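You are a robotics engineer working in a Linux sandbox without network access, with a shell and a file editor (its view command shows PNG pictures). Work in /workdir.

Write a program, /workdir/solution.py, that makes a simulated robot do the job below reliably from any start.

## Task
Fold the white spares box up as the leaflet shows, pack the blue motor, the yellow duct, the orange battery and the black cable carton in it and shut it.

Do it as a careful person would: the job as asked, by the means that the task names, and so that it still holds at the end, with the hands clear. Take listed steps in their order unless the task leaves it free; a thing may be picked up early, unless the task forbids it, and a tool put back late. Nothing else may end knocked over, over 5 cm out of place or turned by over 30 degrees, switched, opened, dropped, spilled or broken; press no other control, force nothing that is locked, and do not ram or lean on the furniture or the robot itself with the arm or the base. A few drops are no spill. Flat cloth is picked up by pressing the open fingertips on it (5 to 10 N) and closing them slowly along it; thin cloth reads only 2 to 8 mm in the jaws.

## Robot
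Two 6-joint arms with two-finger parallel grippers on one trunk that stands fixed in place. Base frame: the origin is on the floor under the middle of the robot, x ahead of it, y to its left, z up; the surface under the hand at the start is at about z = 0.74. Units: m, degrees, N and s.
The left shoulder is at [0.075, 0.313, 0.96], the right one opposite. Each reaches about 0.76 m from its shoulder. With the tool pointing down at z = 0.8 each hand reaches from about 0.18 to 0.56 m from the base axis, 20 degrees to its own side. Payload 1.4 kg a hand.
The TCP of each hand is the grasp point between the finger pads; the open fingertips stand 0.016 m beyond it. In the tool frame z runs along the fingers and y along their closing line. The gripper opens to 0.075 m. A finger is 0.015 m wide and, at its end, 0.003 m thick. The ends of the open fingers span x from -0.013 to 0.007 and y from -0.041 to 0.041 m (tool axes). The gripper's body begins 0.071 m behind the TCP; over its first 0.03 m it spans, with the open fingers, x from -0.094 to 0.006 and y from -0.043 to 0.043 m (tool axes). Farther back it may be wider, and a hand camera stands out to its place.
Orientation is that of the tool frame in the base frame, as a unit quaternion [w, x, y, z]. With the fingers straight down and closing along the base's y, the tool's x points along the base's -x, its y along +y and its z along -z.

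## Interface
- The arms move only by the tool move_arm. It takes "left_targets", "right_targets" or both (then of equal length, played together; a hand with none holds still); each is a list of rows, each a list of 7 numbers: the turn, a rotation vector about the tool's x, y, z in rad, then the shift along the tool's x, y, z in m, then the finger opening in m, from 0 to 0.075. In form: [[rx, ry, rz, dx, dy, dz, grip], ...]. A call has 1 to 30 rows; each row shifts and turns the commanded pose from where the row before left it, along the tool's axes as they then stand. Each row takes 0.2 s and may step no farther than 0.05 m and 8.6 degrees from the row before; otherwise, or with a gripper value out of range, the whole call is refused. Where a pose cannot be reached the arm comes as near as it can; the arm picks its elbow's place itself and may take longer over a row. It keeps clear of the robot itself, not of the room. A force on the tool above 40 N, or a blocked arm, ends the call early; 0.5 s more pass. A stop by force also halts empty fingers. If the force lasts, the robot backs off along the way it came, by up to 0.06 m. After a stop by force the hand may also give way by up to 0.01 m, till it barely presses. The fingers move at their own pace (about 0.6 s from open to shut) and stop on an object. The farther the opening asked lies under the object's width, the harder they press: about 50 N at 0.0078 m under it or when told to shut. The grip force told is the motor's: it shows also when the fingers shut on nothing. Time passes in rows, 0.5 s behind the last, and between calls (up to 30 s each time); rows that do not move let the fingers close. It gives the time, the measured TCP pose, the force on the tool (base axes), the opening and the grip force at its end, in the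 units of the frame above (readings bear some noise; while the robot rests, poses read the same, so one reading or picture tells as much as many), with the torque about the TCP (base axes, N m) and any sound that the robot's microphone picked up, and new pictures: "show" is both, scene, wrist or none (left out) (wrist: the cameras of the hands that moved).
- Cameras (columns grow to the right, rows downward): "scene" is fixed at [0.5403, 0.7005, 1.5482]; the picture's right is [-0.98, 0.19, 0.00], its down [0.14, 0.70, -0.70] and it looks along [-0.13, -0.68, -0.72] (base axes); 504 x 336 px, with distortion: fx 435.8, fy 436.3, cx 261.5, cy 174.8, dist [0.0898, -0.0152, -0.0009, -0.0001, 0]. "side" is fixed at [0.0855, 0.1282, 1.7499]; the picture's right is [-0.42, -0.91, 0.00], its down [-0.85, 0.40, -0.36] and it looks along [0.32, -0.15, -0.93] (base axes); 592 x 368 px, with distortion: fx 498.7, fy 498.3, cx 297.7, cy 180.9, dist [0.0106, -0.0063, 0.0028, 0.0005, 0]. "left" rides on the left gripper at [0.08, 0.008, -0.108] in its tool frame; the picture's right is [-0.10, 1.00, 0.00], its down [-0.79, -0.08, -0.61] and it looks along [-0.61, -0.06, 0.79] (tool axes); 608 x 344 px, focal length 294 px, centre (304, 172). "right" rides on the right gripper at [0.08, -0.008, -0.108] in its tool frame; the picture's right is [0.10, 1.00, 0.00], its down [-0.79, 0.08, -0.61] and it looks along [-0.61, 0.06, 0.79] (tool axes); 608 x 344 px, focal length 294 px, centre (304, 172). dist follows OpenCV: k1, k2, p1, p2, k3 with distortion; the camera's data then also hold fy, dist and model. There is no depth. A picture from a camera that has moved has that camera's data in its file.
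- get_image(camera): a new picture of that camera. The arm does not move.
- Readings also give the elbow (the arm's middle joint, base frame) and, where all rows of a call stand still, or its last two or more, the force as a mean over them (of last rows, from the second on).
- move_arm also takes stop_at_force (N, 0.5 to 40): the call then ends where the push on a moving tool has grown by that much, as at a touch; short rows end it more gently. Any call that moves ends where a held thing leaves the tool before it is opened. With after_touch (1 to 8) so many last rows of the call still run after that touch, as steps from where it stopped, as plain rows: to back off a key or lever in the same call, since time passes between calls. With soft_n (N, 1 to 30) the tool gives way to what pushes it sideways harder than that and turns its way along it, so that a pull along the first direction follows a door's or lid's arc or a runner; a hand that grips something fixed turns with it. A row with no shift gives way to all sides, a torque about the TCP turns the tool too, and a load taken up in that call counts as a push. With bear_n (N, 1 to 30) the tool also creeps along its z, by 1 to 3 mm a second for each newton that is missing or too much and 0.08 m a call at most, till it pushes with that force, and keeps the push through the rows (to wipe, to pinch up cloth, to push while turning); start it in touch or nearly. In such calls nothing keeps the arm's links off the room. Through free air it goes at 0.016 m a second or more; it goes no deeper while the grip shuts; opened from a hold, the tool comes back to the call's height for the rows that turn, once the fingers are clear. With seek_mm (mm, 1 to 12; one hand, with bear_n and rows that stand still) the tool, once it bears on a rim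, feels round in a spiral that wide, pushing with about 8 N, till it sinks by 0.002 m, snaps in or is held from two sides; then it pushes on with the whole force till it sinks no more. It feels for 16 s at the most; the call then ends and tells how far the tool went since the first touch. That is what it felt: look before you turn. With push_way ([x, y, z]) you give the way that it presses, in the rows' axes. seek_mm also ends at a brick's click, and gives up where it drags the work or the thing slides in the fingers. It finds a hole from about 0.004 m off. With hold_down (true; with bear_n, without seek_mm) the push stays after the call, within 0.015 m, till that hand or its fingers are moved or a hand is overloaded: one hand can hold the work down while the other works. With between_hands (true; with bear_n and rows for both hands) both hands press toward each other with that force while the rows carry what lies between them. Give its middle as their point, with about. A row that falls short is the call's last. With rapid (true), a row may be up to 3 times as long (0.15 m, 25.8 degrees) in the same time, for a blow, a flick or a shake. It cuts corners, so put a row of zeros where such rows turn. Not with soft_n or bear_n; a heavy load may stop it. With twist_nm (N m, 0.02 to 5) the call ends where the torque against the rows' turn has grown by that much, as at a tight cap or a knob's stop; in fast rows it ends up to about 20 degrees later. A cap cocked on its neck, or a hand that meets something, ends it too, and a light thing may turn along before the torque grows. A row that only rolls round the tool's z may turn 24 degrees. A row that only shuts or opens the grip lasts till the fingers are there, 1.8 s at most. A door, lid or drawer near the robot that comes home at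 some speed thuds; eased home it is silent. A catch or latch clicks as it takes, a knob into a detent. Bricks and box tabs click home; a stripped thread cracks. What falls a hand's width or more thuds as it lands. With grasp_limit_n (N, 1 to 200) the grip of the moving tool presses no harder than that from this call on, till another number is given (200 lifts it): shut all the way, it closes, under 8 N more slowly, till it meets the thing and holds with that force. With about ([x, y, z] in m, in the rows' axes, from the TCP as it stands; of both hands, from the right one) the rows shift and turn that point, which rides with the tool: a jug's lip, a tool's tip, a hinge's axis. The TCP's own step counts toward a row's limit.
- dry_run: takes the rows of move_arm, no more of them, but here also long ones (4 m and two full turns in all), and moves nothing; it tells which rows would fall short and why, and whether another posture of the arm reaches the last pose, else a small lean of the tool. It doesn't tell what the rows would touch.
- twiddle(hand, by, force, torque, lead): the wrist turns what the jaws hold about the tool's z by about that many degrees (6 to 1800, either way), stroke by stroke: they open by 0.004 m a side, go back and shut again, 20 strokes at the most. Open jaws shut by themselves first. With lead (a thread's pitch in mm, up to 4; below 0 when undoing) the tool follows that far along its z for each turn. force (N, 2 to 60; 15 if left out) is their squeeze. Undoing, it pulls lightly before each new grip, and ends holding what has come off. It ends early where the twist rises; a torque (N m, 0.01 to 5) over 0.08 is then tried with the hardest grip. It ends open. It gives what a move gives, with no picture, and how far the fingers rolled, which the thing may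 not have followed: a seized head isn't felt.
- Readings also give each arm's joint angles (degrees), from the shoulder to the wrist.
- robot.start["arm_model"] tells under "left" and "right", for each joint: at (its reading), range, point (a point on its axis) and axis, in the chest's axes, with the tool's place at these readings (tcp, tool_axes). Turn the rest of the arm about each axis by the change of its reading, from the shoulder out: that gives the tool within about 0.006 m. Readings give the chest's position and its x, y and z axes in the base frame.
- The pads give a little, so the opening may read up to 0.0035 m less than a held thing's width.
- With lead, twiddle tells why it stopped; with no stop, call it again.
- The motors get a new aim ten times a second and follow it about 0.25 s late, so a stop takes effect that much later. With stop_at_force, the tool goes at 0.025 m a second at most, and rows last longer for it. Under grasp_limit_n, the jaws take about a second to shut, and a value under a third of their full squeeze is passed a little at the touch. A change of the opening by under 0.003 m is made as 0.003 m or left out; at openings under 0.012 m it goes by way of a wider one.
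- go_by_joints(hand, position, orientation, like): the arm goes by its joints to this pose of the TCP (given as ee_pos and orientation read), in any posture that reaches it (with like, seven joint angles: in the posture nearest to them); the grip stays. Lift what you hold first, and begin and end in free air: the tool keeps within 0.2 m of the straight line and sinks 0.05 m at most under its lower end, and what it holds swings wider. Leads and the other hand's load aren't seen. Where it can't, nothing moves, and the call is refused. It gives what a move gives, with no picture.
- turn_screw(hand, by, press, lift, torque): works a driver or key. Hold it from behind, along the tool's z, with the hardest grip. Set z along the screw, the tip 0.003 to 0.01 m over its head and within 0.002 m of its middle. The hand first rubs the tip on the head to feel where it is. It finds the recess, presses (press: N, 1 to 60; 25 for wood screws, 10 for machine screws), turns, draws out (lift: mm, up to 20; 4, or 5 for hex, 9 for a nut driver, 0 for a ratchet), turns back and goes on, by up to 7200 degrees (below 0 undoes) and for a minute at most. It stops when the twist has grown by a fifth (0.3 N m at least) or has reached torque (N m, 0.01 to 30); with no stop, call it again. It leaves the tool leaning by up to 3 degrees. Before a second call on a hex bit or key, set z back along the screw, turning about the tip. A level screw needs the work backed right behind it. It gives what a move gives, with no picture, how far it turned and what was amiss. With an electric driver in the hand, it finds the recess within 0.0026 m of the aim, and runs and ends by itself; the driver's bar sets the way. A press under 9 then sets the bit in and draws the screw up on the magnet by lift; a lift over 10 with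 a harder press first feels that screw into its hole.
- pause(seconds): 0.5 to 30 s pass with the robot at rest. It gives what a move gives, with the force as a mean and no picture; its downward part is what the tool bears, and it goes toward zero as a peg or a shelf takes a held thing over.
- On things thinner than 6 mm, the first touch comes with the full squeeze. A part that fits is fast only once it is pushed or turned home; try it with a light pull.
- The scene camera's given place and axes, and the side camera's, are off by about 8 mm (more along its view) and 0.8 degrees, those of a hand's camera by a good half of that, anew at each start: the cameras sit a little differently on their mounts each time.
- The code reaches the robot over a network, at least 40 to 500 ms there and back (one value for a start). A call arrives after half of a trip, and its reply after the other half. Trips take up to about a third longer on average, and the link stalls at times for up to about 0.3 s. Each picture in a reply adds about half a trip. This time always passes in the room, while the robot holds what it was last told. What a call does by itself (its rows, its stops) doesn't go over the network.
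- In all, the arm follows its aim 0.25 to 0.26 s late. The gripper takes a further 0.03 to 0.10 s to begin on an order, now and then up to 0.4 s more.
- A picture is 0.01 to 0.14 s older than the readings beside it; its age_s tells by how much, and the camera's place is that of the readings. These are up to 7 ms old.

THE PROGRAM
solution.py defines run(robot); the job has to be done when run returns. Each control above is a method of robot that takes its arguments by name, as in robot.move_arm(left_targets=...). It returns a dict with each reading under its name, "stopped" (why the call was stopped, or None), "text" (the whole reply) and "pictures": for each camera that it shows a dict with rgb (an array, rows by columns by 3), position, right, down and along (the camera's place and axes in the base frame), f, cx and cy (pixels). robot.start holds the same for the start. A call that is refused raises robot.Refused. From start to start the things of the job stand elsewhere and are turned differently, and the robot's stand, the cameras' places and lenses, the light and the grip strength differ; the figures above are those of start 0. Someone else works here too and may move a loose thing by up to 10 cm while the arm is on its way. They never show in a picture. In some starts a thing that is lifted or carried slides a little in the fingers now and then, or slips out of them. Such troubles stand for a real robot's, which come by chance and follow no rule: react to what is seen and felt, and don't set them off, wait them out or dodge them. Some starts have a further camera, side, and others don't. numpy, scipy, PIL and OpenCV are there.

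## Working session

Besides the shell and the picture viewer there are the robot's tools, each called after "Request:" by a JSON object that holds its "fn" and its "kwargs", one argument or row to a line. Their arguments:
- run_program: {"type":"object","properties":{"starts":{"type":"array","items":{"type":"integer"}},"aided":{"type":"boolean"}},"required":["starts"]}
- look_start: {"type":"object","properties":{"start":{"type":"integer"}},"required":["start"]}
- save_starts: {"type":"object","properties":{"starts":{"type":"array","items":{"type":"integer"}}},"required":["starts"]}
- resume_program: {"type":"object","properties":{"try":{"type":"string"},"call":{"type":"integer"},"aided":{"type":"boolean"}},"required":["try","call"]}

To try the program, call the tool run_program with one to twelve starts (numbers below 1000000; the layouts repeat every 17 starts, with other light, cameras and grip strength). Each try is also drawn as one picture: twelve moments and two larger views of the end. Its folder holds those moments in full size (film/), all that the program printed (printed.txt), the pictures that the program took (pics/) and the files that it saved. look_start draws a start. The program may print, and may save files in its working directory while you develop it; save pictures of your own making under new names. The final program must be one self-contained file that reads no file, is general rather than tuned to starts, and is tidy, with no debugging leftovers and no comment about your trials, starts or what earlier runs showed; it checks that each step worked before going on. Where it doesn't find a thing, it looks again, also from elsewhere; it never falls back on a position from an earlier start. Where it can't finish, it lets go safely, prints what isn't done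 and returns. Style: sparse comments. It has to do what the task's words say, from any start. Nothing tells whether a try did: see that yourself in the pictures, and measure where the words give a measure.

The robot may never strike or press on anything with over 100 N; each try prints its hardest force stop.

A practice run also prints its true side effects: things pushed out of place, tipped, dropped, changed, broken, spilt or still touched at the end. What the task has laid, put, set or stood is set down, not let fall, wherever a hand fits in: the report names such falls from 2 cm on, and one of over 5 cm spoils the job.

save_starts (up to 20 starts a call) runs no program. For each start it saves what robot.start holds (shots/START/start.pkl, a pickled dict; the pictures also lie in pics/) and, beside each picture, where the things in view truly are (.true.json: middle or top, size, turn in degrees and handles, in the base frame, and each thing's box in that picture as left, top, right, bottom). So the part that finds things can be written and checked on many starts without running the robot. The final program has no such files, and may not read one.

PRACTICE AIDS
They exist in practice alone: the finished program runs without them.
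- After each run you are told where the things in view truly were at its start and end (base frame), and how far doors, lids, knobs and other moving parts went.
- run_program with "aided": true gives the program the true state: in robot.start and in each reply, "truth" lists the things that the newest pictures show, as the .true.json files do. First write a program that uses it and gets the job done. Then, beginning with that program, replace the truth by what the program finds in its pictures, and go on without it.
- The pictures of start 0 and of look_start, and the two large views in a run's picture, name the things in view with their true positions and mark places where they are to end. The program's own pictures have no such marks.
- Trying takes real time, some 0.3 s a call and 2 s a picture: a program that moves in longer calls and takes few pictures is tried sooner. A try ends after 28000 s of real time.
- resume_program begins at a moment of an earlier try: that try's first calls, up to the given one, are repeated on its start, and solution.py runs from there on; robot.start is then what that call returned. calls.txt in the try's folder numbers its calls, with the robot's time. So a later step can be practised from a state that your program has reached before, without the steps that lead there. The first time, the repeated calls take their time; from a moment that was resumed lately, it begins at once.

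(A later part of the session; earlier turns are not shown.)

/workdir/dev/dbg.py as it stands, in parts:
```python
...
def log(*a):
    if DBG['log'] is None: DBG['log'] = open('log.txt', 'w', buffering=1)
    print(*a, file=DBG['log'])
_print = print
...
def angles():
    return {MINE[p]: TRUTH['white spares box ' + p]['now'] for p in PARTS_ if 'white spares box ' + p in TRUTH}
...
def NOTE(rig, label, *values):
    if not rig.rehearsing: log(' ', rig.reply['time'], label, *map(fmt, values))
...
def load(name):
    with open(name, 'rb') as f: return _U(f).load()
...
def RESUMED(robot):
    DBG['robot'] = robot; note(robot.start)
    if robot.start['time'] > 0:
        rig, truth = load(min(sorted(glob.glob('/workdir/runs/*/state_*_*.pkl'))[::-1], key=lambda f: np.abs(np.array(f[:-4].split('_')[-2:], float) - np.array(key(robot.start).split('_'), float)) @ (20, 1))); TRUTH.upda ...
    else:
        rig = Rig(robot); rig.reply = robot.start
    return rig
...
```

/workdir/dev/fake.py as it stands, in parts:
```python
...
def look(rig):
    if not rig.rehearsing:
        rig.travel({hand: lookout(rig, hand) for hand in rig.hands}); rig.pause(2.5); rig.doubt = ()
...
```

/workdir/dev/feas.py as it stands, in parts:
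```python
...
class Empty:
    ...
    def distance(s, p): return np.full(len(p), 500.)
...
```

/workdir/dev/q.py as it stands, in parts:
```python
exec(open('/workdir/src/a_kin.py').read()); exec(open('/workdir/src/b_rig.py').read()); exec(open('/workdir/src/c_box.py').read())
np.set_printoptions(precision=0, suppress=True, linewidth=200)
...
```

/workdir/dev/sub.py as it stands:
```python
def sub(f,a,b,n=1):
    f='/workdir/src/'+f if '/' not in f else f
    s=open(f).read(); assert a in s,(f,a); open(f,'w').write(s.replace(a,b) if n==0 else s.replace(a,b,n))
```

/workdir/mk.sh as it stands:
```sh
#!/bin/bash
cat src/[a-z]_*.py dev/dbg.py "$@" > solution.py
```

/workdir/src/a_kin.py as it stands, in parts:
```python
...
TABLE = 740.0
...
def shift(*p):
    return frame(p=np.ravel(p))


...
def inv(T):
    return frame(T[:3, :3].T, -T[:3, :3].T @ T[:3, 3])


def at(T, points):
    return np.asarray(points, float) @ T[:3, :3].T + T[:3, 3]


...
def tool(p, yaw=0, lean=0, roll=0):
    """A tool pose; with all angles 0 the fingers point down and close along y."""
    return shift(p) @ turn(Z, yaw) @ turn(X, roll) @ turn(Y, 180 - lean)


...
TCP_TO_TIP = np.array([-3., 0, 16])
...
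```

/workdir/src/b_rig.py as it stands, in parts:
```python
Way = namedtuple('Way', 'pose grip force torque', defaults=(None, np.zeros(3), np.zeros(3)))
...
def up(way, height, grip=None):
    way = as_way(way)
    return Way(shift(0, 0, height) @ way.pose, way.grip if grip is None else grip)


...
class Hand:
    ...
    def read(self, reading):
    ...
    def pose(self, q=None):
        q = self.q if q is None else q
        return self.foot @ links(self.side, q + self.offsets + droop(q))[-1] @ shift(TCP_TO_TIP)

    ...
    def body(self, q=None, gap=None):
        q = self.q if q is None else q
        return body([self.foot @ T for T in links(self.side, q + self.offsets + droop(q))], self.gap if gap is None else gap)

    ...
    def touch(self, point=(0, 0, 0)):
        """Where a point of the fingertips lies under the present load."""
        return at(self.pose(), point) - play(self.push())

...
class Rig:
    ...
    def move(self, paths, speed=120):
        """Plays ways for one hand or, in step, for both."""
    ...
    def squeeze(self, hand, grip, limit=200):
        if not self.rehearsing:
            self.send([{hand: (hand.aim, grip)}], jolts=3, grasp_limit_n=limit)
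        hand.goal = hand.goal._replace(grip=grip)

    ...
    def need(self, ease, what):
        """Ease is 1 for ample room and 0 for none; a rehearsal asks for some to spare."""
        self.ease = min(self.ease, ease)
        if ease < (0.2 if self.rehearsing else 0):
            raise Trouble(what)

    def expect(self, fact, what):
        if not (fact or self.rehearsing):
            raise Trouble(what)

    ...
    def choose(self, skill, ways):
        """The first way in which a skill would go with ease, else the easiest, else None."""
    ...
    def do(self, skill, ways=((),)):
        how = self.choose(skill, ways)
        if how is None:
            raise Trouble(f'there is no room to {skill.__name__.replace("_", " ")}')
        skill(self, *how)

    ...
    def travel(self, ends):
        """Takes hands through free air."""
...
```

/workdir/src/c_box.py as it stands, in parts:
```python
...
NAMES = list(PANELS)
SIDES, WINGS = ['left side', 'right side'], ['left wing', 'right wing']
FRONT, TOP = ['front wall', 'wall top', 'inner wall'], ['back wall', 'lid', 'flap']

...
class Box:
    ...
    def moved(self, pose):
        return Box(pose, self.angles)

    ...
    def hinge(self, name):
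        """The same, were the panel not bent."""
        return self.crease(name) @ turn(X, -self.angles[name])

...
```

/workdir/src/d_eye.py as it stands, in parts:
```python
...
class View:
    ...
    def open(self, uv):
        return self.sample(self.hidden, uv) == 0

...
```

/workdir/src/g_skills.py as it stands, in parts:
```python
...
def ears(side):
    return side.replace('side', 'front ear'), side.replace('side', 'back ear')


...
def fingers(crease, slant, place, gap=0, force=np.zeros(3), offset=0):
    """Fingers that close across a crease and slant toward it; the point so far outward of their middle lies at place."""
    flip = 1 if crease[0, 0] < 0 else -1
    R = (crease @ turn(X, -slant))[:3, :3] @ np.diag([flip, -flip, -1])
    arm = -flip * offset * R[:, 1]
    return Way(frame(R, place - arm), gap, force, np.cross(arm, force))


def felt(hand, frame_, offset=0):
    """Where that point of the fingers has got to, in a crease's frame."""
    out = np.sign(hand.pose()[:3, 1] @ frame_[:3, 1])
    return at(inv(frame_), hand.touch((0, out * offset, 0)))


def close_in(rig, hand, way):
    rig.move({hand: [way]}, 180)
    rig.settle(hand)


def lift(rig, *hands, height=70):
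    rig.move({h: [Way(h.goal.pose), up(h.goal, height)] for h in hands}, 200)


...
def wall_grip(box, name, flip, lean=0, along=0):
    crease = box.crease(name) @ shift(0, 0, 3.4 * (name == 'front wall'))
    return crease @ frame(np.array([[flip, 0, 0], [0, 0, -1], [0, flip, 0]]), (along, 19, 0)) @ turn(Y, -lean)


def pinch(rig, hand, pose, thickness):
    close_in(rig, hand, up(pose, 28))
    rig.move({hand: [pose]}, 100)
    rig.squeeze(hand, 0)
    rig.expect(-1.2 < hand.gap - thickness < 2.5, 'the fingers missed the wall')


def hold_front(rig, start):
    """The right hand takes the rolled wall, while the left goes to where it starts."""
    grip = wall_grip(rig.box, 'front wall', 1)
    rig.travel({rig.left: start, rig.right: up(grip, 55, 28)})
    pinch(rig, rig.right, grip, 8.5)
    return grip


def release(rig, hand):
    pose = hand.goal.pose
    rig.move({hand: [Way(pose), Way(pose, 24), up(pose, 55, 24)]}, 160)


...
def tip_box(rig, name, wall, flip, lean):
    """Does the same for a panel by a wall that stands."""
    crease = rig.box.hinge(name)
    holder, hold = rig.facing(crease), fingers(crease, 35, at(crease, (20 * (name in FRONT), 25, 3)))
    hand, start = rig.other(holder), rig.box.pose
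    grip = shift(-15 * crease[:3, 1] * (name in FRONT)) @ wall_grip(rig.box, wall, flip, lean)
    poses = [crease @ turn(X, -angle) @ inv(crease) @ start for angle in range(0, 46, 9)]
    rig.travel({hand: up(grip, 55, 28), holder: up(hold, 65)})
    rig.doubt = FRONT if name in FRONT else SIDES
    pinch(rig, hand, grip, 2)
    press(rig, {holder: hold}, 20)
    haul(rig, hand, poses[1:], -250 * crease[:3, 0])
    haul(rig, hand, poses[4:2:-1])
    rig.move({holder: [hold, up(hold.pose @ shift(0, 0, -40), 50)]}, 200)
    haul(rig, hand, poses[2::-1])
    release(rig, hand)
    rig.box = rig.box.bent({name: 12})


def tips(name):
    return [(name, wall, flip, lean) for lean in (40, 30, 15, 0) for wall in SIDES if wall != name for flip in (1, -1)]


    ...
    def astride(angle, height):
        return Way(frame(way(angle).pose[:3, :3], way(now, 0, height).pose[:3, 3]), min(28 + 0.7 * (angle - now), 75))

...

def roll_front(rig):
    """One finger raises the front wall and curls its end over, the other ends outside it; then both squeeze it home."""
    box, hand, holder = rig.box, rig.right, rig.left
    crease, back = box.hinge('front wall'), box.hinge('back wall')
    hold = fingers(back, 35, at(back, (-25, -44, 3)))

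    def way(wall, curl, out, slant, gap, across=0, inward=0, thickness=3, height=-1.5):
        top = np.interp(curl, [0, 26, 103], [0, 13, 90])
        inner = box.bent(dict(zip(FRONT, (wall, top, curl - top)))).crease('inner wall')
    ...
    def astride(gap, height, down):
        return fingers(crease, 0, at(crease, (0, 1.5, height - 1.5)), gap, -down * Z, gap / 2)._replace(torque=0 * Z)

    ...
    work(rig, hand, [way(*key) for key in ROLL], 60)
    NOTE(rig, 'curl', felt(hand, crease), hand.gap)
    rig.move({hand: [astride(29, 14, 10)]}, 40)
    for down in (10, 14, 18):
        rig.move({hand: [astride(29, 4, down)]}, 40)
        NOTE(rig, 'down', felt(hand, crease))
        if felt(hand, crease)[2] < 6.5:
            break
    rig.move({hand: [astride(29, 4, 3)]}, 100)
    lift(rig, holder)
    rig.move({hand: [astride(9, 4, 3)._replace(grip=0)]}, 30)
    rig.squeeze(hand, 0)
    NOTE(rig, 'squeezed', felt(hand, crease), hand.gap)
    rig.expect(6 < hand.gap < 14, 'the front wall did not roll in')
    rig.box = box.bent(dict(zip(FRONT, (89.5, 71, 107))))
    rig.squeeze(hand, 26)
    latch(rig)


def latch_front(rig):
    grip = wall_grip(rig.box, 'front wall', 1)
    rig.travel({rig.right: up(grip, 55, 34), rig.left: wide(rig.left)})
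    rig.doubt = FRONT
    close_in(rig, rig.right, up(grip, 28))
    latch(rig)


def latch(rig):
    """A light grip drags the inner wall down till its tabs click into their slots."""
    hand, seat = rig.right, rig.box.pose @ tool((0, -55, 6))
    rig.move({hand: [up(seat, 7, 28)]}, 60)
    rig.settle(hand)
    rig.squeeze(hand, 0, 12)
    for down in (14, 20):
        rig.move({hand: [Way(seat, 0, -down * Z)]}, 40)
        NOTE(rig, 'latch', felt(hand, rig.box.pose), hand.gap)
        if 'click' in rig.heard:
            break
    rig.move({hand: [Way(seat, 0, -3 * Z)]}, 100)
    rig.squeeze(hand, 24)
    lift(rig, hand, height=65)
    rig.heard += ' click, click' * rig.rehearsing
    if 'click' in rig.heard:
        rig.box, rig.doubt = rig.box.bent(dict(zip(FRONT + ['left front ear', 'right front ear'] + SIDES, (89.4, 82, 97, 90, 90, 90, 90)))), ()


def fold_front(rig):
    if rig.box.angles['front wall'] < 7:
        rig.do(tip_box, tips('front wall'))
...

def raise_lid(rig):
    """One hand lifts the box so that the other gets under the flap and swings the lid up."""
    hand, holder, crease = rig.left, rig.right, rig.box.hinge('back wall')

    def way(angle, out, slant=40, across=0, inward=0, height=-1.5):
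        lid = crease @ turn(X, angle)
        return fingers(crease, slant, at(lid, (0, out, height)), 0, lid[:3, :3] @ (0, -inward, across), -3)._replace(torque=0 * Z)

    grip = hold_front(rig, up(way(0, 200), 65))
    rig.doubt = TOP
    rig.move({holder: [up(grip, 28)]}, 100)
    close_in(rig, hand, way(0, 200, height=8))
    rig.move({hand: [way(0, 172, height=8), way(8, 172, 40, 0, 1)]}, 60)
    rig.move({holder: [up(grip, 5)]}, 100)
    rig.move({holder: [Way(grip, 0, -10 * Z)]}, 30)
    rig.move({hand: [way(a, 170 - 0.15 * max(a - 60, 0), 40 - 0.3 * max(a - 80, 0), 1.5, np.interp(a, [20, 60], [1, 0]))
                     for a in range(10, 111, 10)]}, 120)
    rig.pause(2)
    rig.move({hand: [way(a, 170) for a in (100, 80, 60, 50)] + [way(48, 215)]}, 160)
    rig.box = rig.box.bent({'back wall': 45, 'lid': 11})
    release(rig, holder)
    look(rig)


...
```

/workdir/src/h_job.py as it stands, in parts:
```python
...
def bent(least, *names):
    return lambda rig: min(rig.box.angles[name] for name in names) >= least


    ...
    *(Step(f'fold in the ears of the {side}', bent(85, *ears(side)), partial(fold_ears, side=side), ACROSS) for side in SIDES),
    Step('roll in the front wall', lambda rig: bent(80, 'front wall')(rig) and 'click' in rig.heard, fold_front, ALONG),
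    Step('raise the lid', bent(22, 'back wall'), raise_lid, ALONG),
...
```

```bash
cd /workdir; cut -c1-200 runs/056_start13/log.txt; tail -2 runs/056_start13/calls.txt
```

```text
== 482.4 stage 5 roll in the front wall | cpu 0
  482.4 roll in the front wall 0.85
      486.2 [389, -13, 741] -10.0 0 LS=90 RS=84 LF=90 RF=90 LB=94 FW=0 WT=1 IW=0 [-1.8  1.2  5.5]
      487.0 [389, -13, 741] -10.0 0 LS=90 LF=90 RF=90 LB=94 FW=0 WT=1 IW=0 [-1.6  0.6  4.9]
      487.9 [389, -13, 741] -10.0 0 LS=90 LF=90 RF=90 LB=94 FW=0 WT=1 IW=0 [-1.2  4.7 11.6]
      488.8 [389, -13, 741] -10.0 0 LS=90 RS=84 LF=90 RF=90 LB=94 FW=0 WT=1 IW=0 [-1.3  4.9 11.5]
      489.6 [389, -13, 741] -10.0 0 LS=90 RS=84 LF=90 RF=90 LB=94 FW=0 WT=1 IW=0 [-1.3  4.9 11.5]
      490.5 [389, -13, 741] -10.0 0 LS=90 RS=84 LF=90 RF=90 LB=94 FW=0 WT=1 IW=0 [-1.3  4.8 11.4]
      491.7 [389, -13, 741] -10.0 0 LS=90 LF=90 RF=90 LB=85 FW=0 WT=1 IW=0 [-1.2  2.1  5.8]
      492.8 [390, -13, 742] -10.0 0 LS=89 LF=90 RF=90 LB=81 FW=0 WT=1 IW=0 [-1.6  1.8  4.5]
      493.8 [390, -13, 742] -10.0 0 LS=89 RS=84 LF=90 RF=90 LB=81 FW=0 WT=1 IW=0 [-1.6  1.8  4.5]
      495.5 [390, -13, 742] -10.0 0 LS=89 LF=90 RF=90 LB=81 FW=-0 WT=1 IW=0 [-1.7  1.7  4.4]
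      496.8 [390, -13, 741] -10.0 0 LS=89 LF=90 RF=90 LB=81 FW=-0 WT=1 IW=0 [-1.7  1.6  4.2]
  496.8 pressed [-4.6 -3.4  0.6]
      499.5 [387, -32, 785] -10.0 47 LS=89 RS=84 LF=89 RF=90 LB=81 FW=47 WT=1 IW=0 [-1.5 -0.6  1.2]
      501.1 [389, -20, 769] -10.0 28 LS=89 RS=84 LF=89 RF=90 LB=81 FW=28 WT=1 IW=0 [-1.8 -1.4  2.9]
      502.8 [390, -23, 770] -10.0 28 LS=89 LF=89 RF=90 LB=81 FW=26 WT=1 IW=0 [-2.  -0.9  3.4]
      504.6 [391, -16, 742] -11.0 0 LS=89 LF=89 RF=90 LB=81 FW=20 WT=1 IW=0 [-1.2  1.9  5.8]
      506.3 [391, -16, 742] -11.0 0 LS=89 LF=89 RF=90 LB=81 FW=20 WT=1 IW=0 [-1.3  5.2 10.9]
      509.9 [391, -16, 742] -11.0 0 LF=89 RF=90 LB=81 FW=20 WT=1 IW=0 [-1.7  1.3 10.7]
      511.0 [391, -16, 742] -11.0 0 LF=89 RF=90 LB=81 FW=20 WT=1 IW=0 [-1.7  1.2 10.8]
  511.0 look [392.1 -15.4 -10.8] share 0.71 off [-0.8  0.7  0.5] LB 89/81 FW 19/20 WT 2/1 IW -0/0 CHEAT
      515.0 [391, -16, 742] -11.0 0 LS=89 LF=89 LB=81 FW=20 WT=1 IW=0 [0.1 0.4 0.2]
      516.2 [391, -16, 742] -11.0 0 LS=89 LF=89 LB=81 RB=95 FW=20 WT=1 IW=0 [ 0.3  1.  -0.9]
      517.3 [391, -16, 742] -11.0 0 LS=89 RS=84 LF=89 RF=90 LB=81 RB=95 FW=20 WT=1 IW=0 [0.1 0.2 0.5]
      518.4 [391, -16, 741] -11.0 0 LS=89 RS=84 LF=89 LB=81 RB=95 FW=20 WT=1 IW=0 [0.1 0.2 0.4]
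      519.7 [391, -18, 741] -11.0 0 LS=89 RS=84 LF=89 LB=81 RB=95 FW=20 WT=1 IW=0 [0.1 0.2 0.4]
      520.8 [391, -18, 741] -11.0 0 LS=89 RS=84 LF=89 LB=81 RB=95 FW=20 WT=1 IW=0 [0.2 0.4 0.1]
      522.1 [391, -18, 741] -11.0 0 LS=89 RS=84 LF=89 LB=81 RB=95 FW=20 WT=1 IW=0 [0.2 0.4 0.1]
  522.1 pressed [ 1.3  6.4 -4.9]
      523.2 [391, -18, 741] -11.0 0 LS=89 RS=84 LF=89 LB=81 RB=95 FW=20 WT=1 IW=0 [0.4 0.4 0. ]
      524.1 [391, -18, 741] -11.0 0 LS=89 RS=84 LF=89 LB=81 RB=95 FW=20 WT=1 IW=0 [ 0.3 -0.6  1.1]
      525.4 [391, -18, 741] -11.0 0 LS=89 LF=89 RF=90 LB=81 RB=95 FW=20 WT=1 IW=0 [-0.1  0.7 -1.3]
      526.2 [391, -18, 741] -11.0 0 LS=89 LF=89 RF=90 LB=81 RB=95 FW=20 WT=1 IW=0 [ 0.1  1.4 -2.1]
  526.2 scoop [ 0.  76.9  6.4]
      527.5 [391, -18, 741] -11.0 0 LS=89 LF=89 RF=90 LB=81 RB=95 FW=35 WT=4 IW=3 [-0.1 -0.9  2.5]
      528.8 [391, -18, 741] -11.0 0 LS=89 LF=89 RF=90 LB=81 RB=95 FW=51 WT=6 IW=5 [-0.2 -0.2  2.6]
      530.1 [391, -18, 741] -11.0 0 LS=89 LF=89 RF=90 LB=81 RB=95 FW=75 WT=6 IW=5 [0.2 0.6 2.4]
      531.5 [391, -18, 741] -11.0 0 LS=89 LF=100 RF=97 LB=81 RB=95 FW=91 WT=15 IW=12 [ 0.1  3.3 -3.4]
      532.8 [391, -18, 741] -11.0 0 LS=88 RS=84 LF=107 RF=102 LB=81 RB=95 FW=92 WT=53 IW=13 [ 0.3  2.3 -4.4]
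      534.1 [391, -18, 741] -11.0 0 LS=88 RS=84 LF=105 RF=101 LB=81 RB=95 FW=91 WT=66 IW=27 [  0.1   2.9 -10.2]
      535.4 [391, -18, 741] -11.0 0 LS=89 RS=86 LF=97 RF=96 LB=81 RB=95 FW=91 WT=62 IW=59 [ 0.8  4.8 -6.1]
  535.4 curl [  2.8 -13.9  30.6] 34.9
      537.2 [391, -18, 741] -11.0 0 LS=89 RS=89 LF=91 RF=92 LB=81 RB=95 FW=91 WT=88 IW=62 [-0.1  1.  -7. ]
      538.1 [391, -18, 741] -11.0 0 LS=89 RS=89 LF=89 RF=89 LB=81 RB=95 FW=88 WT=89 IW=61 [-0.4  0.  -8.5]
      539.1 [391, -18, 741] -11.0 0 LS=89 RS=89 LF=89 RF=89 LB=81 RB=95 FW=88 WT=89 IW=61 [ -0.5   0.5 -12.1]
  539.1 down [ 1.9 -9.5  3.8]
      540.0 [391, -18, 741] -11.0 0 LS=89 RS=89 LF=89 RF=89 LB=81 RB=95 FW=88 WT=89 IW=61 [-0.3  0.4 -5.1]
      541.5 [391, -18, 741] -11.0 0 LS=89 RS=89 LF=89 RF=89 LB=81 RB=95 FW=88 WT=89 IW=61 [-0.3  0.4 -5.1]
      542.4 [391, -18, 741] -11.0 0 LS=89 RS=89 LF=89 RF=89 LB=81 RB=95 FW=88 WT=89 IW=61 [-0.3  0.4 -5.1]
      543.6 [394, -11, 742] -11.0 1 LS=89 RS=89 LF=90 RF=90 LB=81 RB=95 FW=90 WT=70 IW=110 [ 0.5 -1.1 -1.5]
      544.5 [394, -11, 742] -11.0 1 LS=89 RS=89 LF=90 RF=90 LB=81 RB=95 FW=90 WT=70 IW=110 [ 0.5 -1.1 -1.5]
  544.5 squeezed [ 0.4 -8.9  3.3] 8.3
      545.7 [394, -11, 742] -11.0 1 LS=89 RS=89 LF=90 RF=90 LB=81 RB=95 FW=90 WT=70 IW=110 [ 0.5 -1.1 -1.5]
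>> debug stop
386 544.5 s move_arm
387 545.7 s pause
```

```bash
cd /workdir; cat > dev/e2.py <<'E'
def run(robot):
    rig = RESUMED(robot); DBG.update(trace='FW WT IW LS RS right', split=2)
    hand = rig.right
    off = at(inv(rig.box.pose), hand.touch())[1] + 55.8
    log('off', off)
    rig.box = rig.box.moved(rig.box.pose @ shift(0, off, 0))
    seat = rig.box.pose @ tool((0, -55.8, 6))
    log('open'); rig.squeeze(hand, 26)
    log('up'); rig.move({hand: [up(seat, 9, 26)]}, 60)
    NOTE(rig, 'up', felt(hand, rig.box.pose), hand.gap)
    for lim in (12, 18):
        rig.squeeze(hand, 0, lim); NOTE(rig, 'sq', felt(hand, rig.box.pose), hand.gap)
        if hand.gap < 10: break
    for down in (8, 14, 20, 28):
        rig.move({hand: [Way(seat, 0, -down * Z)]}, 40)
        NOTE(rig, 'latch', felt(hand, rig.box.pose), hand.gap)
        if 'click' in rig.heard: break
E
./mk.sh dev/e2.py; cat > dev/f5.py <<'E'
exec(open('/workdir/dev/feas.py').read())
rig=load('/workdir/runs/056_start13/state_00482.4_44362.pkl')[0]
how=rig.choose(tip_box,tips('front wall')); _print(how)
name,wall,flip,lean=how
for lean in (40,30,15,0):
  for flip in (1,-1):
    for s in (15,0):
        crease = rig.box.hinge(name); grip = shift(-s * crease[:3, 1]) @ wall_grip(rig.box, wall, flip, lean)
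        b=np.vstack(body([grip@shift(-TCP_TO_TIP)]*7,28)[:2])
        _print(lean,flip,s,[round((rig.box.distance(b[:,:3],[n for n in NAMES if n!=e])-b[:,3]).min(),1) for e in ears(wall)])
E
export OMP_NUM_THREADS=1 OPENBLAS_NUM_THREADS=1; python3 dev/f5.py
```

```text
('front wall', 'left side', 1, 40)
40 1 15 [np.float64(62.7), np.float64(6.8)]
40 1 0 [np.float64(47.9), np.float64(18.7)]
40 -1 15 [np.float64(30.7), np.float64(31.8)]
40 -1 0 [np.float64(20.0), np.float64(46.7)]
30 1 15 [np.float64(56.1), np.float64(14.2)]
30 1 0 [np.float64(41.7), np.float64(26.4)]
30 -1 15 [np.float64(41.4), np.float64(26.8)]
30 -1 0 [np.float64(27.7), np.float64(40.5)]
15 1 15 [np.float64(44.1), np.float64(22.5)]
15 1 0 [np.float64(31.8), np.float64(37.3)]
15 -1 15 [np.float64(52.9), np.float64(17.0)]
15 -1 0 [np.float64(38.6), np.float64(30.5)]
0 1 15 [np.float64(28.7), np.float64(29.3)]
0 1 0 [np.float64(18.0), np.float64(44.2)]
0 -1 15 [np.float64(60.4), np.float64(7.0)]
0 -1 0 [np.float64(45.4), np.float64(17.2)]
```

Request:
{"fn": "resume_program", "kwargs": {
  "try": "056_start13",
  "call": 387,
  "aided": true
}}

```text
start 13: the program ran to its end; ended at 558 s after 10 calls; force stops 0; side effects: kit box is still touched; kit box front is still touched; kit box inner is still touched; picture: runs/057_start13/film.png
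truly, at the start (base frame, m): white spares box middle [0.365, 0.034, 0.741], turned -98.0 degrees; blue motor middle [0.445, 0.357, 0.754], turned -2.0 degrees; white spares box inside top [0.367, 0.034, 0.743], turned -98.0 degrees; yellow duct middle [0.388, 0.245, 0.753], turned -75.0 degrees; orange battery middle [0.396, -0.182, 0.75], turned -99.0 degrees; black cable carton middle [0.605, -0.148, 0.749], turned 174.0 degrees; white spares box right side middle [0.347, -0.087, 0.741], turned to 0.0 degrees (shut 90.0, open 0.0); white spares box right front ear middle [0.267, -0.075, 0.741], turned to -0.0 degrees (shut 90.0, open 0.0); white spares box left front ear middle [0.302, 0.166, 0.741], turned to -0.0 degrees (shut 90.0, open 0.0); white spares box left side middle [0.383, 0.155, 0.741], turned to 0.0 degrees (shut 90.0, open 0.0); white spares box right back ear middle [0.426, -0.098, 0.741], turned to 0.0 degrees (shut 90.0, open 0.0); white spares box front wall middle [0.286, 0.045, 0.741], turned to -0.0 degrees (shut 90.0, open 0.0); white spares box left back ear middle [0.461, 0.143, 0.741], turned to 0.0 degrees (shut 90.0, open 0.0); white spares box wall top middle [0.263, 0.049, 0.741], turned to -0.0 degrees (shut 90.0, open 0.0); white spares box inner wall middle [0.239, 0.052, 0.741], turned to -0.0 degrees (shut 90.0, open 0.0); white spares box back wall middle [0.444, 0.022, 0.741], turned to -0.0 degrees (shut 90.0, open 0.0)
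truly, at the end (base frame, m): white spares box middle [0.395, -0.009, 0.741], turned -11.0 degrees; blue motor middle [0.38, 0.372, 0.754], turned 3.0 degrees; white spares box inside top [0.395, -0.007, 0.743], turned -11.0 degrees; yellow duct middle [0.364, 0.292, 0.753], turned -68.0 degrees; orange battery middle [0.504, -0.253, 0.75], turned -175.0 degrees; black cable carton middle [0.508, -0.173, 0.749], turned -163.0 degrees; white spares box front wall middle [0.384, -0.067, 0.762], turned to 89.9 degrees (shut 90.0, open 0.0); white spares box inner wall middle [0.385, -0.06, 0.764], turned to 107.7 degrees (shut 90.0, open 0.0); white spares box wall top middle [0.385, -0.063, 0.784], turned to 72.6 degrees (shut 90.0, open 0.0); white spares box left front ear middle [0.31, -0.049, 0.762], turned to 89.6 degrees (shut 90.0, open 0.0); white spares box right front ear middle [0.46, -0.078, 0.763], turned to 89.6 degrees (shut 90.0, open 0.0); white spares box left back ear middle [0.329, 0.064, 0.762], turned to 81.3 degrees (shut 90.0, open 0.0); white spares box left side middle [0.295, 0.011, 0.762], turned to 89.4 degrees (shut 90.0, open 0.0); white spares box back wall middle [0.41, 0.07, 0.742], turned to 0.1 degrees (shut 90.0, open 0.0); white spares box right side middle [0.495, -0.028, 0.762], turned to 88.6 degrees (shut 90.0, open 0.0); white spares box right back ear middle [0.483, 0.029, 0.762], turned to 94.7 degrees (shut 90.0, open 0.0)
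truly, parts that move: white spares box right side turns from 90 (shut) to 0 (open) degrees: 0 at the start, 0 to 89 on the way, 88.6 at the end; white spares box right front ear turns from 90 (shut) to 0 (open) degrees: -0 at the start, -0 to 101.6 on the way, 89.6 at the end; white spares box left front ear turns from 90 (shut) to 0 (open) degrees: -0 at the start, -0 to 107.2 on the way, 89.6 at the end; white spares box left side turns from 90 (shut) to 0 (open) degrees: 0 at the start, 0 to 90.3 on the way, 89.4 at the end; white spares box right back ear turns from 90 (shut) to 0 (open) degrees: 0 at the start, 0 to 95.2 on the way, 94.7 at the end; white spares box front wall turns from 90 (shut) to 0 (open) degrees: -0 at the start, -0.3 to 91.5 on the way, 89.9 at the end; white spares box left back ear turns from 90 (shut) to 0 (open) degrees: 0 at the start, 0 to 93.8 on the way, 81.3 at the end; white spares box wall top turns from 90 (shut) to 0 (open) degrees: -0 at the start, -0 to 89.4 on the way, 72.6 at the end
```

```bash
cd /workdir; cut -c1-200 runs/057_start13/log.txt
```

```text
off 5.437018582715972
open
      546.8 [393, -14, 741] -11.0 0 LS=89 RS=89 FW=88 WT=69 IW=97 [ 0.3 -0.8 -1. ]
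up
      548.4 [390, -17, 749] -11.0 2 LS=89 RS=89 FW=87 WT=66 IW=89 [ 0.6 -0.5  3.1]
  548.4 up [ -2.2 -55.1  13.9] 25.4
      550.7 [393, -10, 751] -11.0 3 LS=89 RS=89 FW=90 WT=70 IW=108 [ 0.4 -0.4  3.7]
  550.7 sq [ -2.6 -53.4  15.1] 10.6
      552.1 [393, -9, 752] -11.0 1 LS=89 RS=89 FW=90 WT=72 IW=108 [ 0.4 -0.3  3.6]
  552.1 sq [ -2.5 -53.4  15.2] 8.8
      553.2 [395, -8, 743] -11.0 1 LS=89 RS=89 FW=90 WT=72 IW=108 [-0.6 -0.1 -3.2]
      554.2 [395, -9, 741] -11.0 0 LS=89 RS=89 FW=90 WT=72 IW=108 [-0.7  0.1 -9. ]
  554.2 latch [  0.1 -53.3   5.2] 8.9
      555.3 [395, -9, 741] -11.0 0 LS=89 RS=89 FW=90 WT=72 IW=108 [ -0.7   0.1 -15.2]
  555.3 latch [  0.5 -54.    5.4] 8.9
      556.4 [395, -9, 741] -11.0 0 LS=89 RS=89 FW=90 WT=72 IW=108 [ -0.5   0.1 -20.9]
  556.4 latch [ -0.6 -53.8   5.6] 8.9
      557.5 [395, -9, 741] -11.0 0 LS=89 RS=89 FW=90 WT=72 IW=108 [ -0.4   0.1 -26.3]
      558.3 [395, -9, 741] -11.0 0 LS=89 RS=89 FW=90 WT=73 IW=108 [ -0.4   0.  -28.7]
  558.3 latch [ -1.8 -55.    3.9] 8.9
```

```bash
cd /workdir; python3 - <<'E'
exec(open('/workdir/dev/sub.py').read())
s=open('src/g_skills.py').read()
a=s.index("    rig.move({hand: [astride(29, 4, 3)]}, 100)"); b=s.index("def raise_lid")
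s=s[:a]+'''    rig.move({hand: [astride(29, 4, 3)]}, 100)
    rig.move({hand: [astride(9, 4, 3)._replace(grip=0)]}, 30)
    rig.squeeze(hand, 0)
    NOTE(rig, 'squeezed', felt(hand, crease), hand.gap)
    if 6 < hand.gap < 14 or rig.rehearsing:
        latch(rig, hand)
    rig.squeeze(hand, 24 if rig.box.angles['front wall'] > 80 else 60)
    lift(rig, hand, height=75)
    lift(rig, holder)


def latch(rig, hand):
    """A light grip drags the inner wall down till its tabs click into their slots."""
    seat, rig.heard = rig.box.pose @ tool((0, -55.5, 6)), 'click' * rig.rehearsing
    for grip in (15, 19, 12):
        rig.squeeze(hand, 20)
        rig.move({hand: [up(seat, 13, 20)]}, 60)
        rig.squeeze(hand, 0, grip)
        NOTE(rig, 'light', felt(hand, rig.box.pose), hand.gap)
        for down in (14, 21, 28):
            rig.move({hand: [Way(seat, 0, -down * Z)]}, 40)
            NOTE(rig, 'latch', felt(hand, rig.box.pose), hand.gap)
            if 'click' in rig.heard or felt(hand, seat)[2] > -1:
                break
        rig.move({hand: [Way(seat, 0, -3 * Z)]}, 100)
        if 'click' in rig.heard:
            rig.box, rig.doubt = rig.box.bent(ROLLED), BACK_EARS
            return
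    rig.box = rig.box.bent(dict(zip(FRONT, (45, 40, 45))))


def fold_front(rig):
    if rig.box.angles['front wall'] < 7:
        rig.do(tip_box, tips('front wall'))
        look(rig)
        rig.expect(rig.box.angles['front wall'] >= 7, 'the front wall still lies flat')
    rig.do(roll_front)
    look(rig)


def tuck_ears(rig):
    """Pushes back ears in that have crept out over the back wall's crease, where they would jam it."""
    hand, crease = rig.left, rig.box.hinge('back wall')
    for name in BACK_EARS:
        if rig.box.angles[name] < 87:
            x = -70 if 'left' in name else 60
            outside, inside = (fingers(crease, 25, at(crease, (x, y, 18)), 0, force * crease[:3, 1]) for y, force in ((26, 0), (-24, -2)))
            rig.travel({hand: up(outside, 55)}) if rig.right.goal.grip == 0 and rig.right.goal.pose[2, 3] < TABLE + 30 else hold_front(rig, up(outside, 55))
            rig.doubt = BACK_EARS
            close_in(rig, hand, up(outside, 25))
            rig.move({hand: [outside, inside, outside, up(outside, 55)]}, 70)
            rig.box = rig.box.bent({name: 92})
    release(rig, rig.right)
    look(rig)


'''+s[b:]
open('src/g_skills.py','w').write(s)
sub('g_skills.py','''    rig.move({hand: [pose]}, 100)
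    rig.squeeze(hand, 0)
    rig.expect(-1.2''','''    rig.move({hand: [pose]}, 100)
    tips = np.vstack(hand.body()[:2])
    rig.need((rig.box.distance(tips[:, :3], set(NAMES) - set(BACK_EARS)) - tips[:, 3]).min() / 15 + 9 * (not rig.rehearsing), 'an ear is in the way')
    rig.squeeze(hand, 0)
    rig.expect(-1.2''')
sub('g_skills.py','''    rig.doubt = FRONT if name in FRONT else SIDES''','''    rig.doubt = FRONT + BACK_EARS if name in FRONT else SIDES''')
sub('g_skills.py','''    rig.doubt = FRONT
    press''','''    rig.doubt = FRONT + BACK_EARS
    press''')
sub('g_skills.py','''def roll_front''','''ROLLED = dict(zip(FRONT, (89.4, 82, 97))) | dict.fromkeys(SIDES + FRONT_EARS, 90)


def roll_front''')
sub('g_skills.py',''', 0)]


ROLLED''',''', 0)]
ROLLED''')
sub('g_skills.py','''    hand, holder, crease = rig.left, rig.right, rig.box.hinge('back wall')

    def way(angle, out, slant=40''','''    if not bent(87, *BACK_EARS)(rig):
        return tuck_ears(rig)
    hand, holder, crease = rig.left, rig.right, rig.box.hinge('back wall')

    def way(angle, out, slant=40''')
sub('g_skills.py','''    rig.doubt = TOP
    rig.move({holder: [up(grip, 28)]}''','''    rig.doubt = TOP + BACK_EARS
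    rig.move({holder: [up(grip, 28)]}''')
sub('c_box.py','''FRONT, TOP =''','''FRONT_EARS, BACK_EARS = ['left front ear', 'right front ear'], ['left back ear', 'right back ear']
FRONT, TOP =''')
sub('h_job.py',"lambda rig: bent(80, 'front wall')(rig) and 'click' in rig.heard","bent(80, 'front wall')")
E
cat > dev/e.py <<'E'
DBG.update(cheat=True)
_rf = latch
def latch(rig, *a):
    if not rig.rehearsing: DBG.update(trace='LS RS LB RB FW WT IW right', split=3)
    _rf(rig, *a)
    DBG.update(trace='', split=0)
E
./mk.sh dev/e.py
```

```text
(no output)
```

Request:
{"fn": "resume_program", "kwargs": {
  "try": "055_start13",
  "call": 338,
  "aided": true
}}

```text
start 13: the program ran to its end; ended at 996 s after 400 calls; force stops 0; side effects: none; picture: runs/058_start13/film.png
truly, at the start (base frame, m): white spares box middle [0.365, 0.034, 0.741], turned -98.0 degrees; blue motor middle [0.445, 0.357, 0.754], turned -2.0 degrees; white spares box inside top [0.367, 0.034, 0.743], turned -98.0 degrees; yellow duct middle [0.388, 0.245, 0.753], turned -75.0 degrees; orange battery middle [0.396, -0.182, 0.75], turned -99.0 degrees; black cable carton middle [0.605, -0.148, 0.749], turned 174.0 degrees; white spares box right side middle [0.347, -0.087, 0.741], turned to 0.0 degrees (shut 90.0, open 0.0); white spares box right front ear middle [0.267, -0.075, 0.741], turned to -0.0 degrees (shut 90.0, open 0.0); white spares box left front ear middle [0.302, 0.166, 0.741], turned to -0.0 degrees (shut 90.0, open 0.0); white spares box left side middle [0.383, 0.155, 0.741], turned to 0.0 degrees (shut 90.0, open 0.0); white spares box right back ear middle [0.426, -0.098, 0.741], turned to 0.0 degrees (shut 90.0, open 0.0); white spares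 box front wall middle [0.286, 0.045, 0.741], turned to -0.0 degrees (shut 90.0, open 0.0); white spares box left back ear middle [0.461, 0.143, 0.741], turned to 0.0 degrees (shut 90.0, open 0.0); white spares box wall top middle [0.263, 0.049, 0.741], turned to -0.0 degrees (shut 90.0, open 0.0); white spares box inner wall middle [0.239, 0.052, 0.741], turned to -0.0 degrees (shut 90.0, open 0.0); white spares box back wall middle [0.444, 0.022, 0.741], turned to -0.0 degrees (shut 90.0, open 0.0)
truly, at the end (base frame, m): white spares box inside top [0.386, -0.006, 0.743], turned -4.0 degrees; guard ring nut middle [0.36, 0.535, 0.746], turned -90.0 degrees; desk fan motor middle [0.36, 0.62, 0.778], turned -90.0 degrees; front guard middle [0.515, 0.495, 0.767], turned -90.0 degrees; propeller middle [0.527, 0.665, 0.752], turned -75.0 degrees
truly, parts that move: white spares box right side turns from 90 (shut) to 0 (open) degrees: 0 at the start, 0 to 90.4 on the way, 89.8 at the end; white spares box right front ear turns from 90 (shut) to 0 (open) degrees: -0 at the start, -0 to 95.6 on the way, 89.5 at the end; white spares box left front ear turns from 90 (shut) to 0 (open) degrees: -0 at the start, -0 to 96.9 on the way, 89.5 at the end; white spares box left side turns from 90 (shut) to 0 (open) degrees: 0 at the start, 0 to 90.4 on the way, 90.3 at the end; white spares box right back ear turns from 90 (shut) to 0 (open) degrees: 0 at the start, 0 to 97.8 on the way, 89.7 at the end; white spares box front wall turns from 90 (shut) to 0 (open) degrees: -0 at the start, -1 to 90.9 on the way, 89.3 at the end; white spares box left back ear turns from 90 (shut) to 0 (open) degrees: 0 at the start, 0 to 97.8 on the way, 89.4 at the end; white spares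 box wall top turns from 90 (shut) to 0 (open) degrees: -0 at the start, -0 to 97.6 on the way, 84.7 at the end
The box is folded, packed and shut.
```

```bash
cd /workdir; cut -c1-200 runs/058_start13/log.txt
```

```text
== 482.4 stage 5 roll in the front wall | cpu 1
  482.4 roll in the front wall 0.45
  497.0 pressed [-4.6 -3.4  0.5]
  511.1 look [391.8 -14.3 -10.8] share 0.71 off [-1.1  0.7  0.5] LB 85/83 RB 96/95? FW 20/20 WT 2/1 IW -1/0
  520.8 pressed [-3.4  8.1 -5.4]
  526.8 scoop [ 0.2 76.5  5.4]
  531.8 curl [  2.  -14.1  29.6] 34.6
  534.3 down [  1.1 -11.    3.7]
  537.3 squeezed [ 0.8 -0.8  3.9] 8.4
      538.2 [391, -16, 741] -11.0 0 LS=90 RS=89 LB=83 RB=95 FW=90 WT=70 IW=108 [ 0.4 -0.  -1.5]
      539.3 [391, -17, 741] -11.0 0 LS=90 RS=89 LB=83 RB=95 FW=90 WT=70 IW=108 [ 0.7 -0.4  4.4]
      540.8 [391, -17, 741] -11.0 0 LS=90 RS=89 LB=83 RB=95 FW=90 WT=70 IW=110 [ 0.4 -0.1  2.7]
  540.8 light [  2.  -57.9  20.9] 9.1
      542.0 [391, -17, 741] -11.0 0 LS=90 RS=89 LB=83 RB=95 FW=90 WT=77 IW=103 [ -0.5   0.9 -12.5]
  ! 543.3 heard: click, click
      543.3 [391, -17, 741] -11.0 0 LS=90 RS=89 LB=83 RB=95 FW=90 WT=85 IW=96 [ -0.6   0.3 -15.7]
  543.3 latch [  2.4 -57.9   5.3] 9.4
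      544.4 [391, -17, 741] -11.0 0 LS=90 RS=89 LB=83 RB=95 FW=90 WT=85 IW=96 [-0.6  0.2 -4.5]
  552.7 look [392.3 -16.1 -10.5] share 0.66 off [0.3 1.3 0.8] LB 84/83 RB 97/95?
== 552.7 stage 6 raise the lid | cpu 6
  552.7 raise the lid 1
  577.1 look [391.7 -18.2 -10.4] share 0.65 off [-0.2  1.   1. ] LB 96/94 RB 97/95? FW 86/89
  577.1 raise the lid 1
  614.0 look [391.8 -20.7 -10.4] share 0.66 off [-0.2  1.5  0.9] LB 97/94 RB 98/95? FW 84/89 IW 98/93 BW 46/43 LID 4/8 FL 3/1 CHEAT
== 614.0 stage 7 fold the left wing | cpu 10
  614.0 move to [436. -55.   0.] swing (right front wall 1 15)
  638.6 look [436.7 -55.3   0. ] share 0.72 off [0.2 0.2 0.3] LF 86/90? FW 86/89
  638.6 fold the left wing 1
  668.6 wing 2.2
  682.9 look [437.4 -55.4   0.5] share 0.73 off [0.8 1.1 0.9] LF 85/90? FW 85/89 BW 42/38 LID 2/8 LW 89/89 FL 4/-1 CHEAT
== 682.9 stage 8 fold the right wing | cpu 14
  682.9 move to [365. -30.  32.] swing (right front wall 1 15)
  703.3 look [366.6 -29.3  32. ] share 0.71 off [-1.   0.4  0.3] LF 83/90 RF 86/90? CHEAT
  703.3 fold the right wing 1
  730.7 wing 2.2
  743.2 look [366.2 -26.8  32.3] share 0.69 off [0.3 1.3 0.6] RF 86/90? BW 35/35 LID 10/8 RW 91/91 FL 1/-1
== 743.2 stage 9 fold the flap | cpu 18
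  743.2 move to [380.   0. -15.] swing (right front wall 1 15)
  763.3 look [382.6  -1.6 -15.2] share 0.69 off [-0.1 -0.5  0.1] RF 84/90 FW 86/89 CHEAT
  763.3 fold the flap 1
  797.2 look [382.4  -2.2 -15.1] share 0.70 off [0.6 0.2 0.3] FW 86/89 BW 30/30 LID 7/7 LW 90/89 RW 90/91 FL 56/56
== 797.2 stage 10 pack the black cable carton | cpu 21
  797.2 move to [385.  30. -75.] swing (left front wall 1 15)
  822.0 look [384.9  36.6 -75.3] share 0.69 off [-0.8  0.1  1. ] LF 86/90
  822.0 pack the black cable carton 1
  843.5 down [-4.6 -0.9 -1. ] 26.4
  847.4 packed [17.4  2.5 91.1]
== 847.4 stage 11 pack the orange battery | cpu 23
  847.4 pack the orange battery 1
  869.9 down [-3.6  0.8 -1.2] 19.1
  874.4 packed [-22.6   9.5  90.5]
== 874.4 stage 12 pack the yellow duct | cpu 23
  874.4 pack the yellow duct 1
  900.7 down [ 1.2  4.5 -2.9] 50.3
  906.2 packed [62.3  3.8  3.6]
== 906.2 stage 13 pack the blue motor | cpu 24
  906.2 pack the blue motor 1
  931.9 down [2.7 4.  1. ] 48.6
  937.5 packed [-67.    4.   83.1]
== 937.5 stage 14 shut the lid | cpu 24
  937.5 move to [380.   0.  -3.] swing (left front wall 1 15)
  959.6 look [388.8  -2.9  -3.3] share 0.61 off [-0.   0.3  0. ] LF 85/90? FW 86/89
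  959.6 shut the lid 1
  969.6 over [  1.5 -61.6  62.2]
  976.5 tuck [  1.3 -56.6  61.3] [ 1.3 26.2 40.8]
  978.3 tuck [  0.8 -60.5  66.1] [ 3.4  9.8 38.8]
  980.3 tuck [  0.4 -59.4  66. ] [ 4.5  7.5 40.9]
  982.9 push [  0.6 -62.7  53.9] [ 4.4  8.3 33.2]
  986.3 home [  0.3 -64.6  39.7]
  991.6 look [388.2  -9.4  -3.8] share 0.66 off [ 0.5 -1.1  0.5] RS 97/90 LF 84/90? LB 94/89 RB 96/90 BW 86/87 LID 98/96 FL 90/83 CHEAT
>> The box is folded, packed and shut.
```

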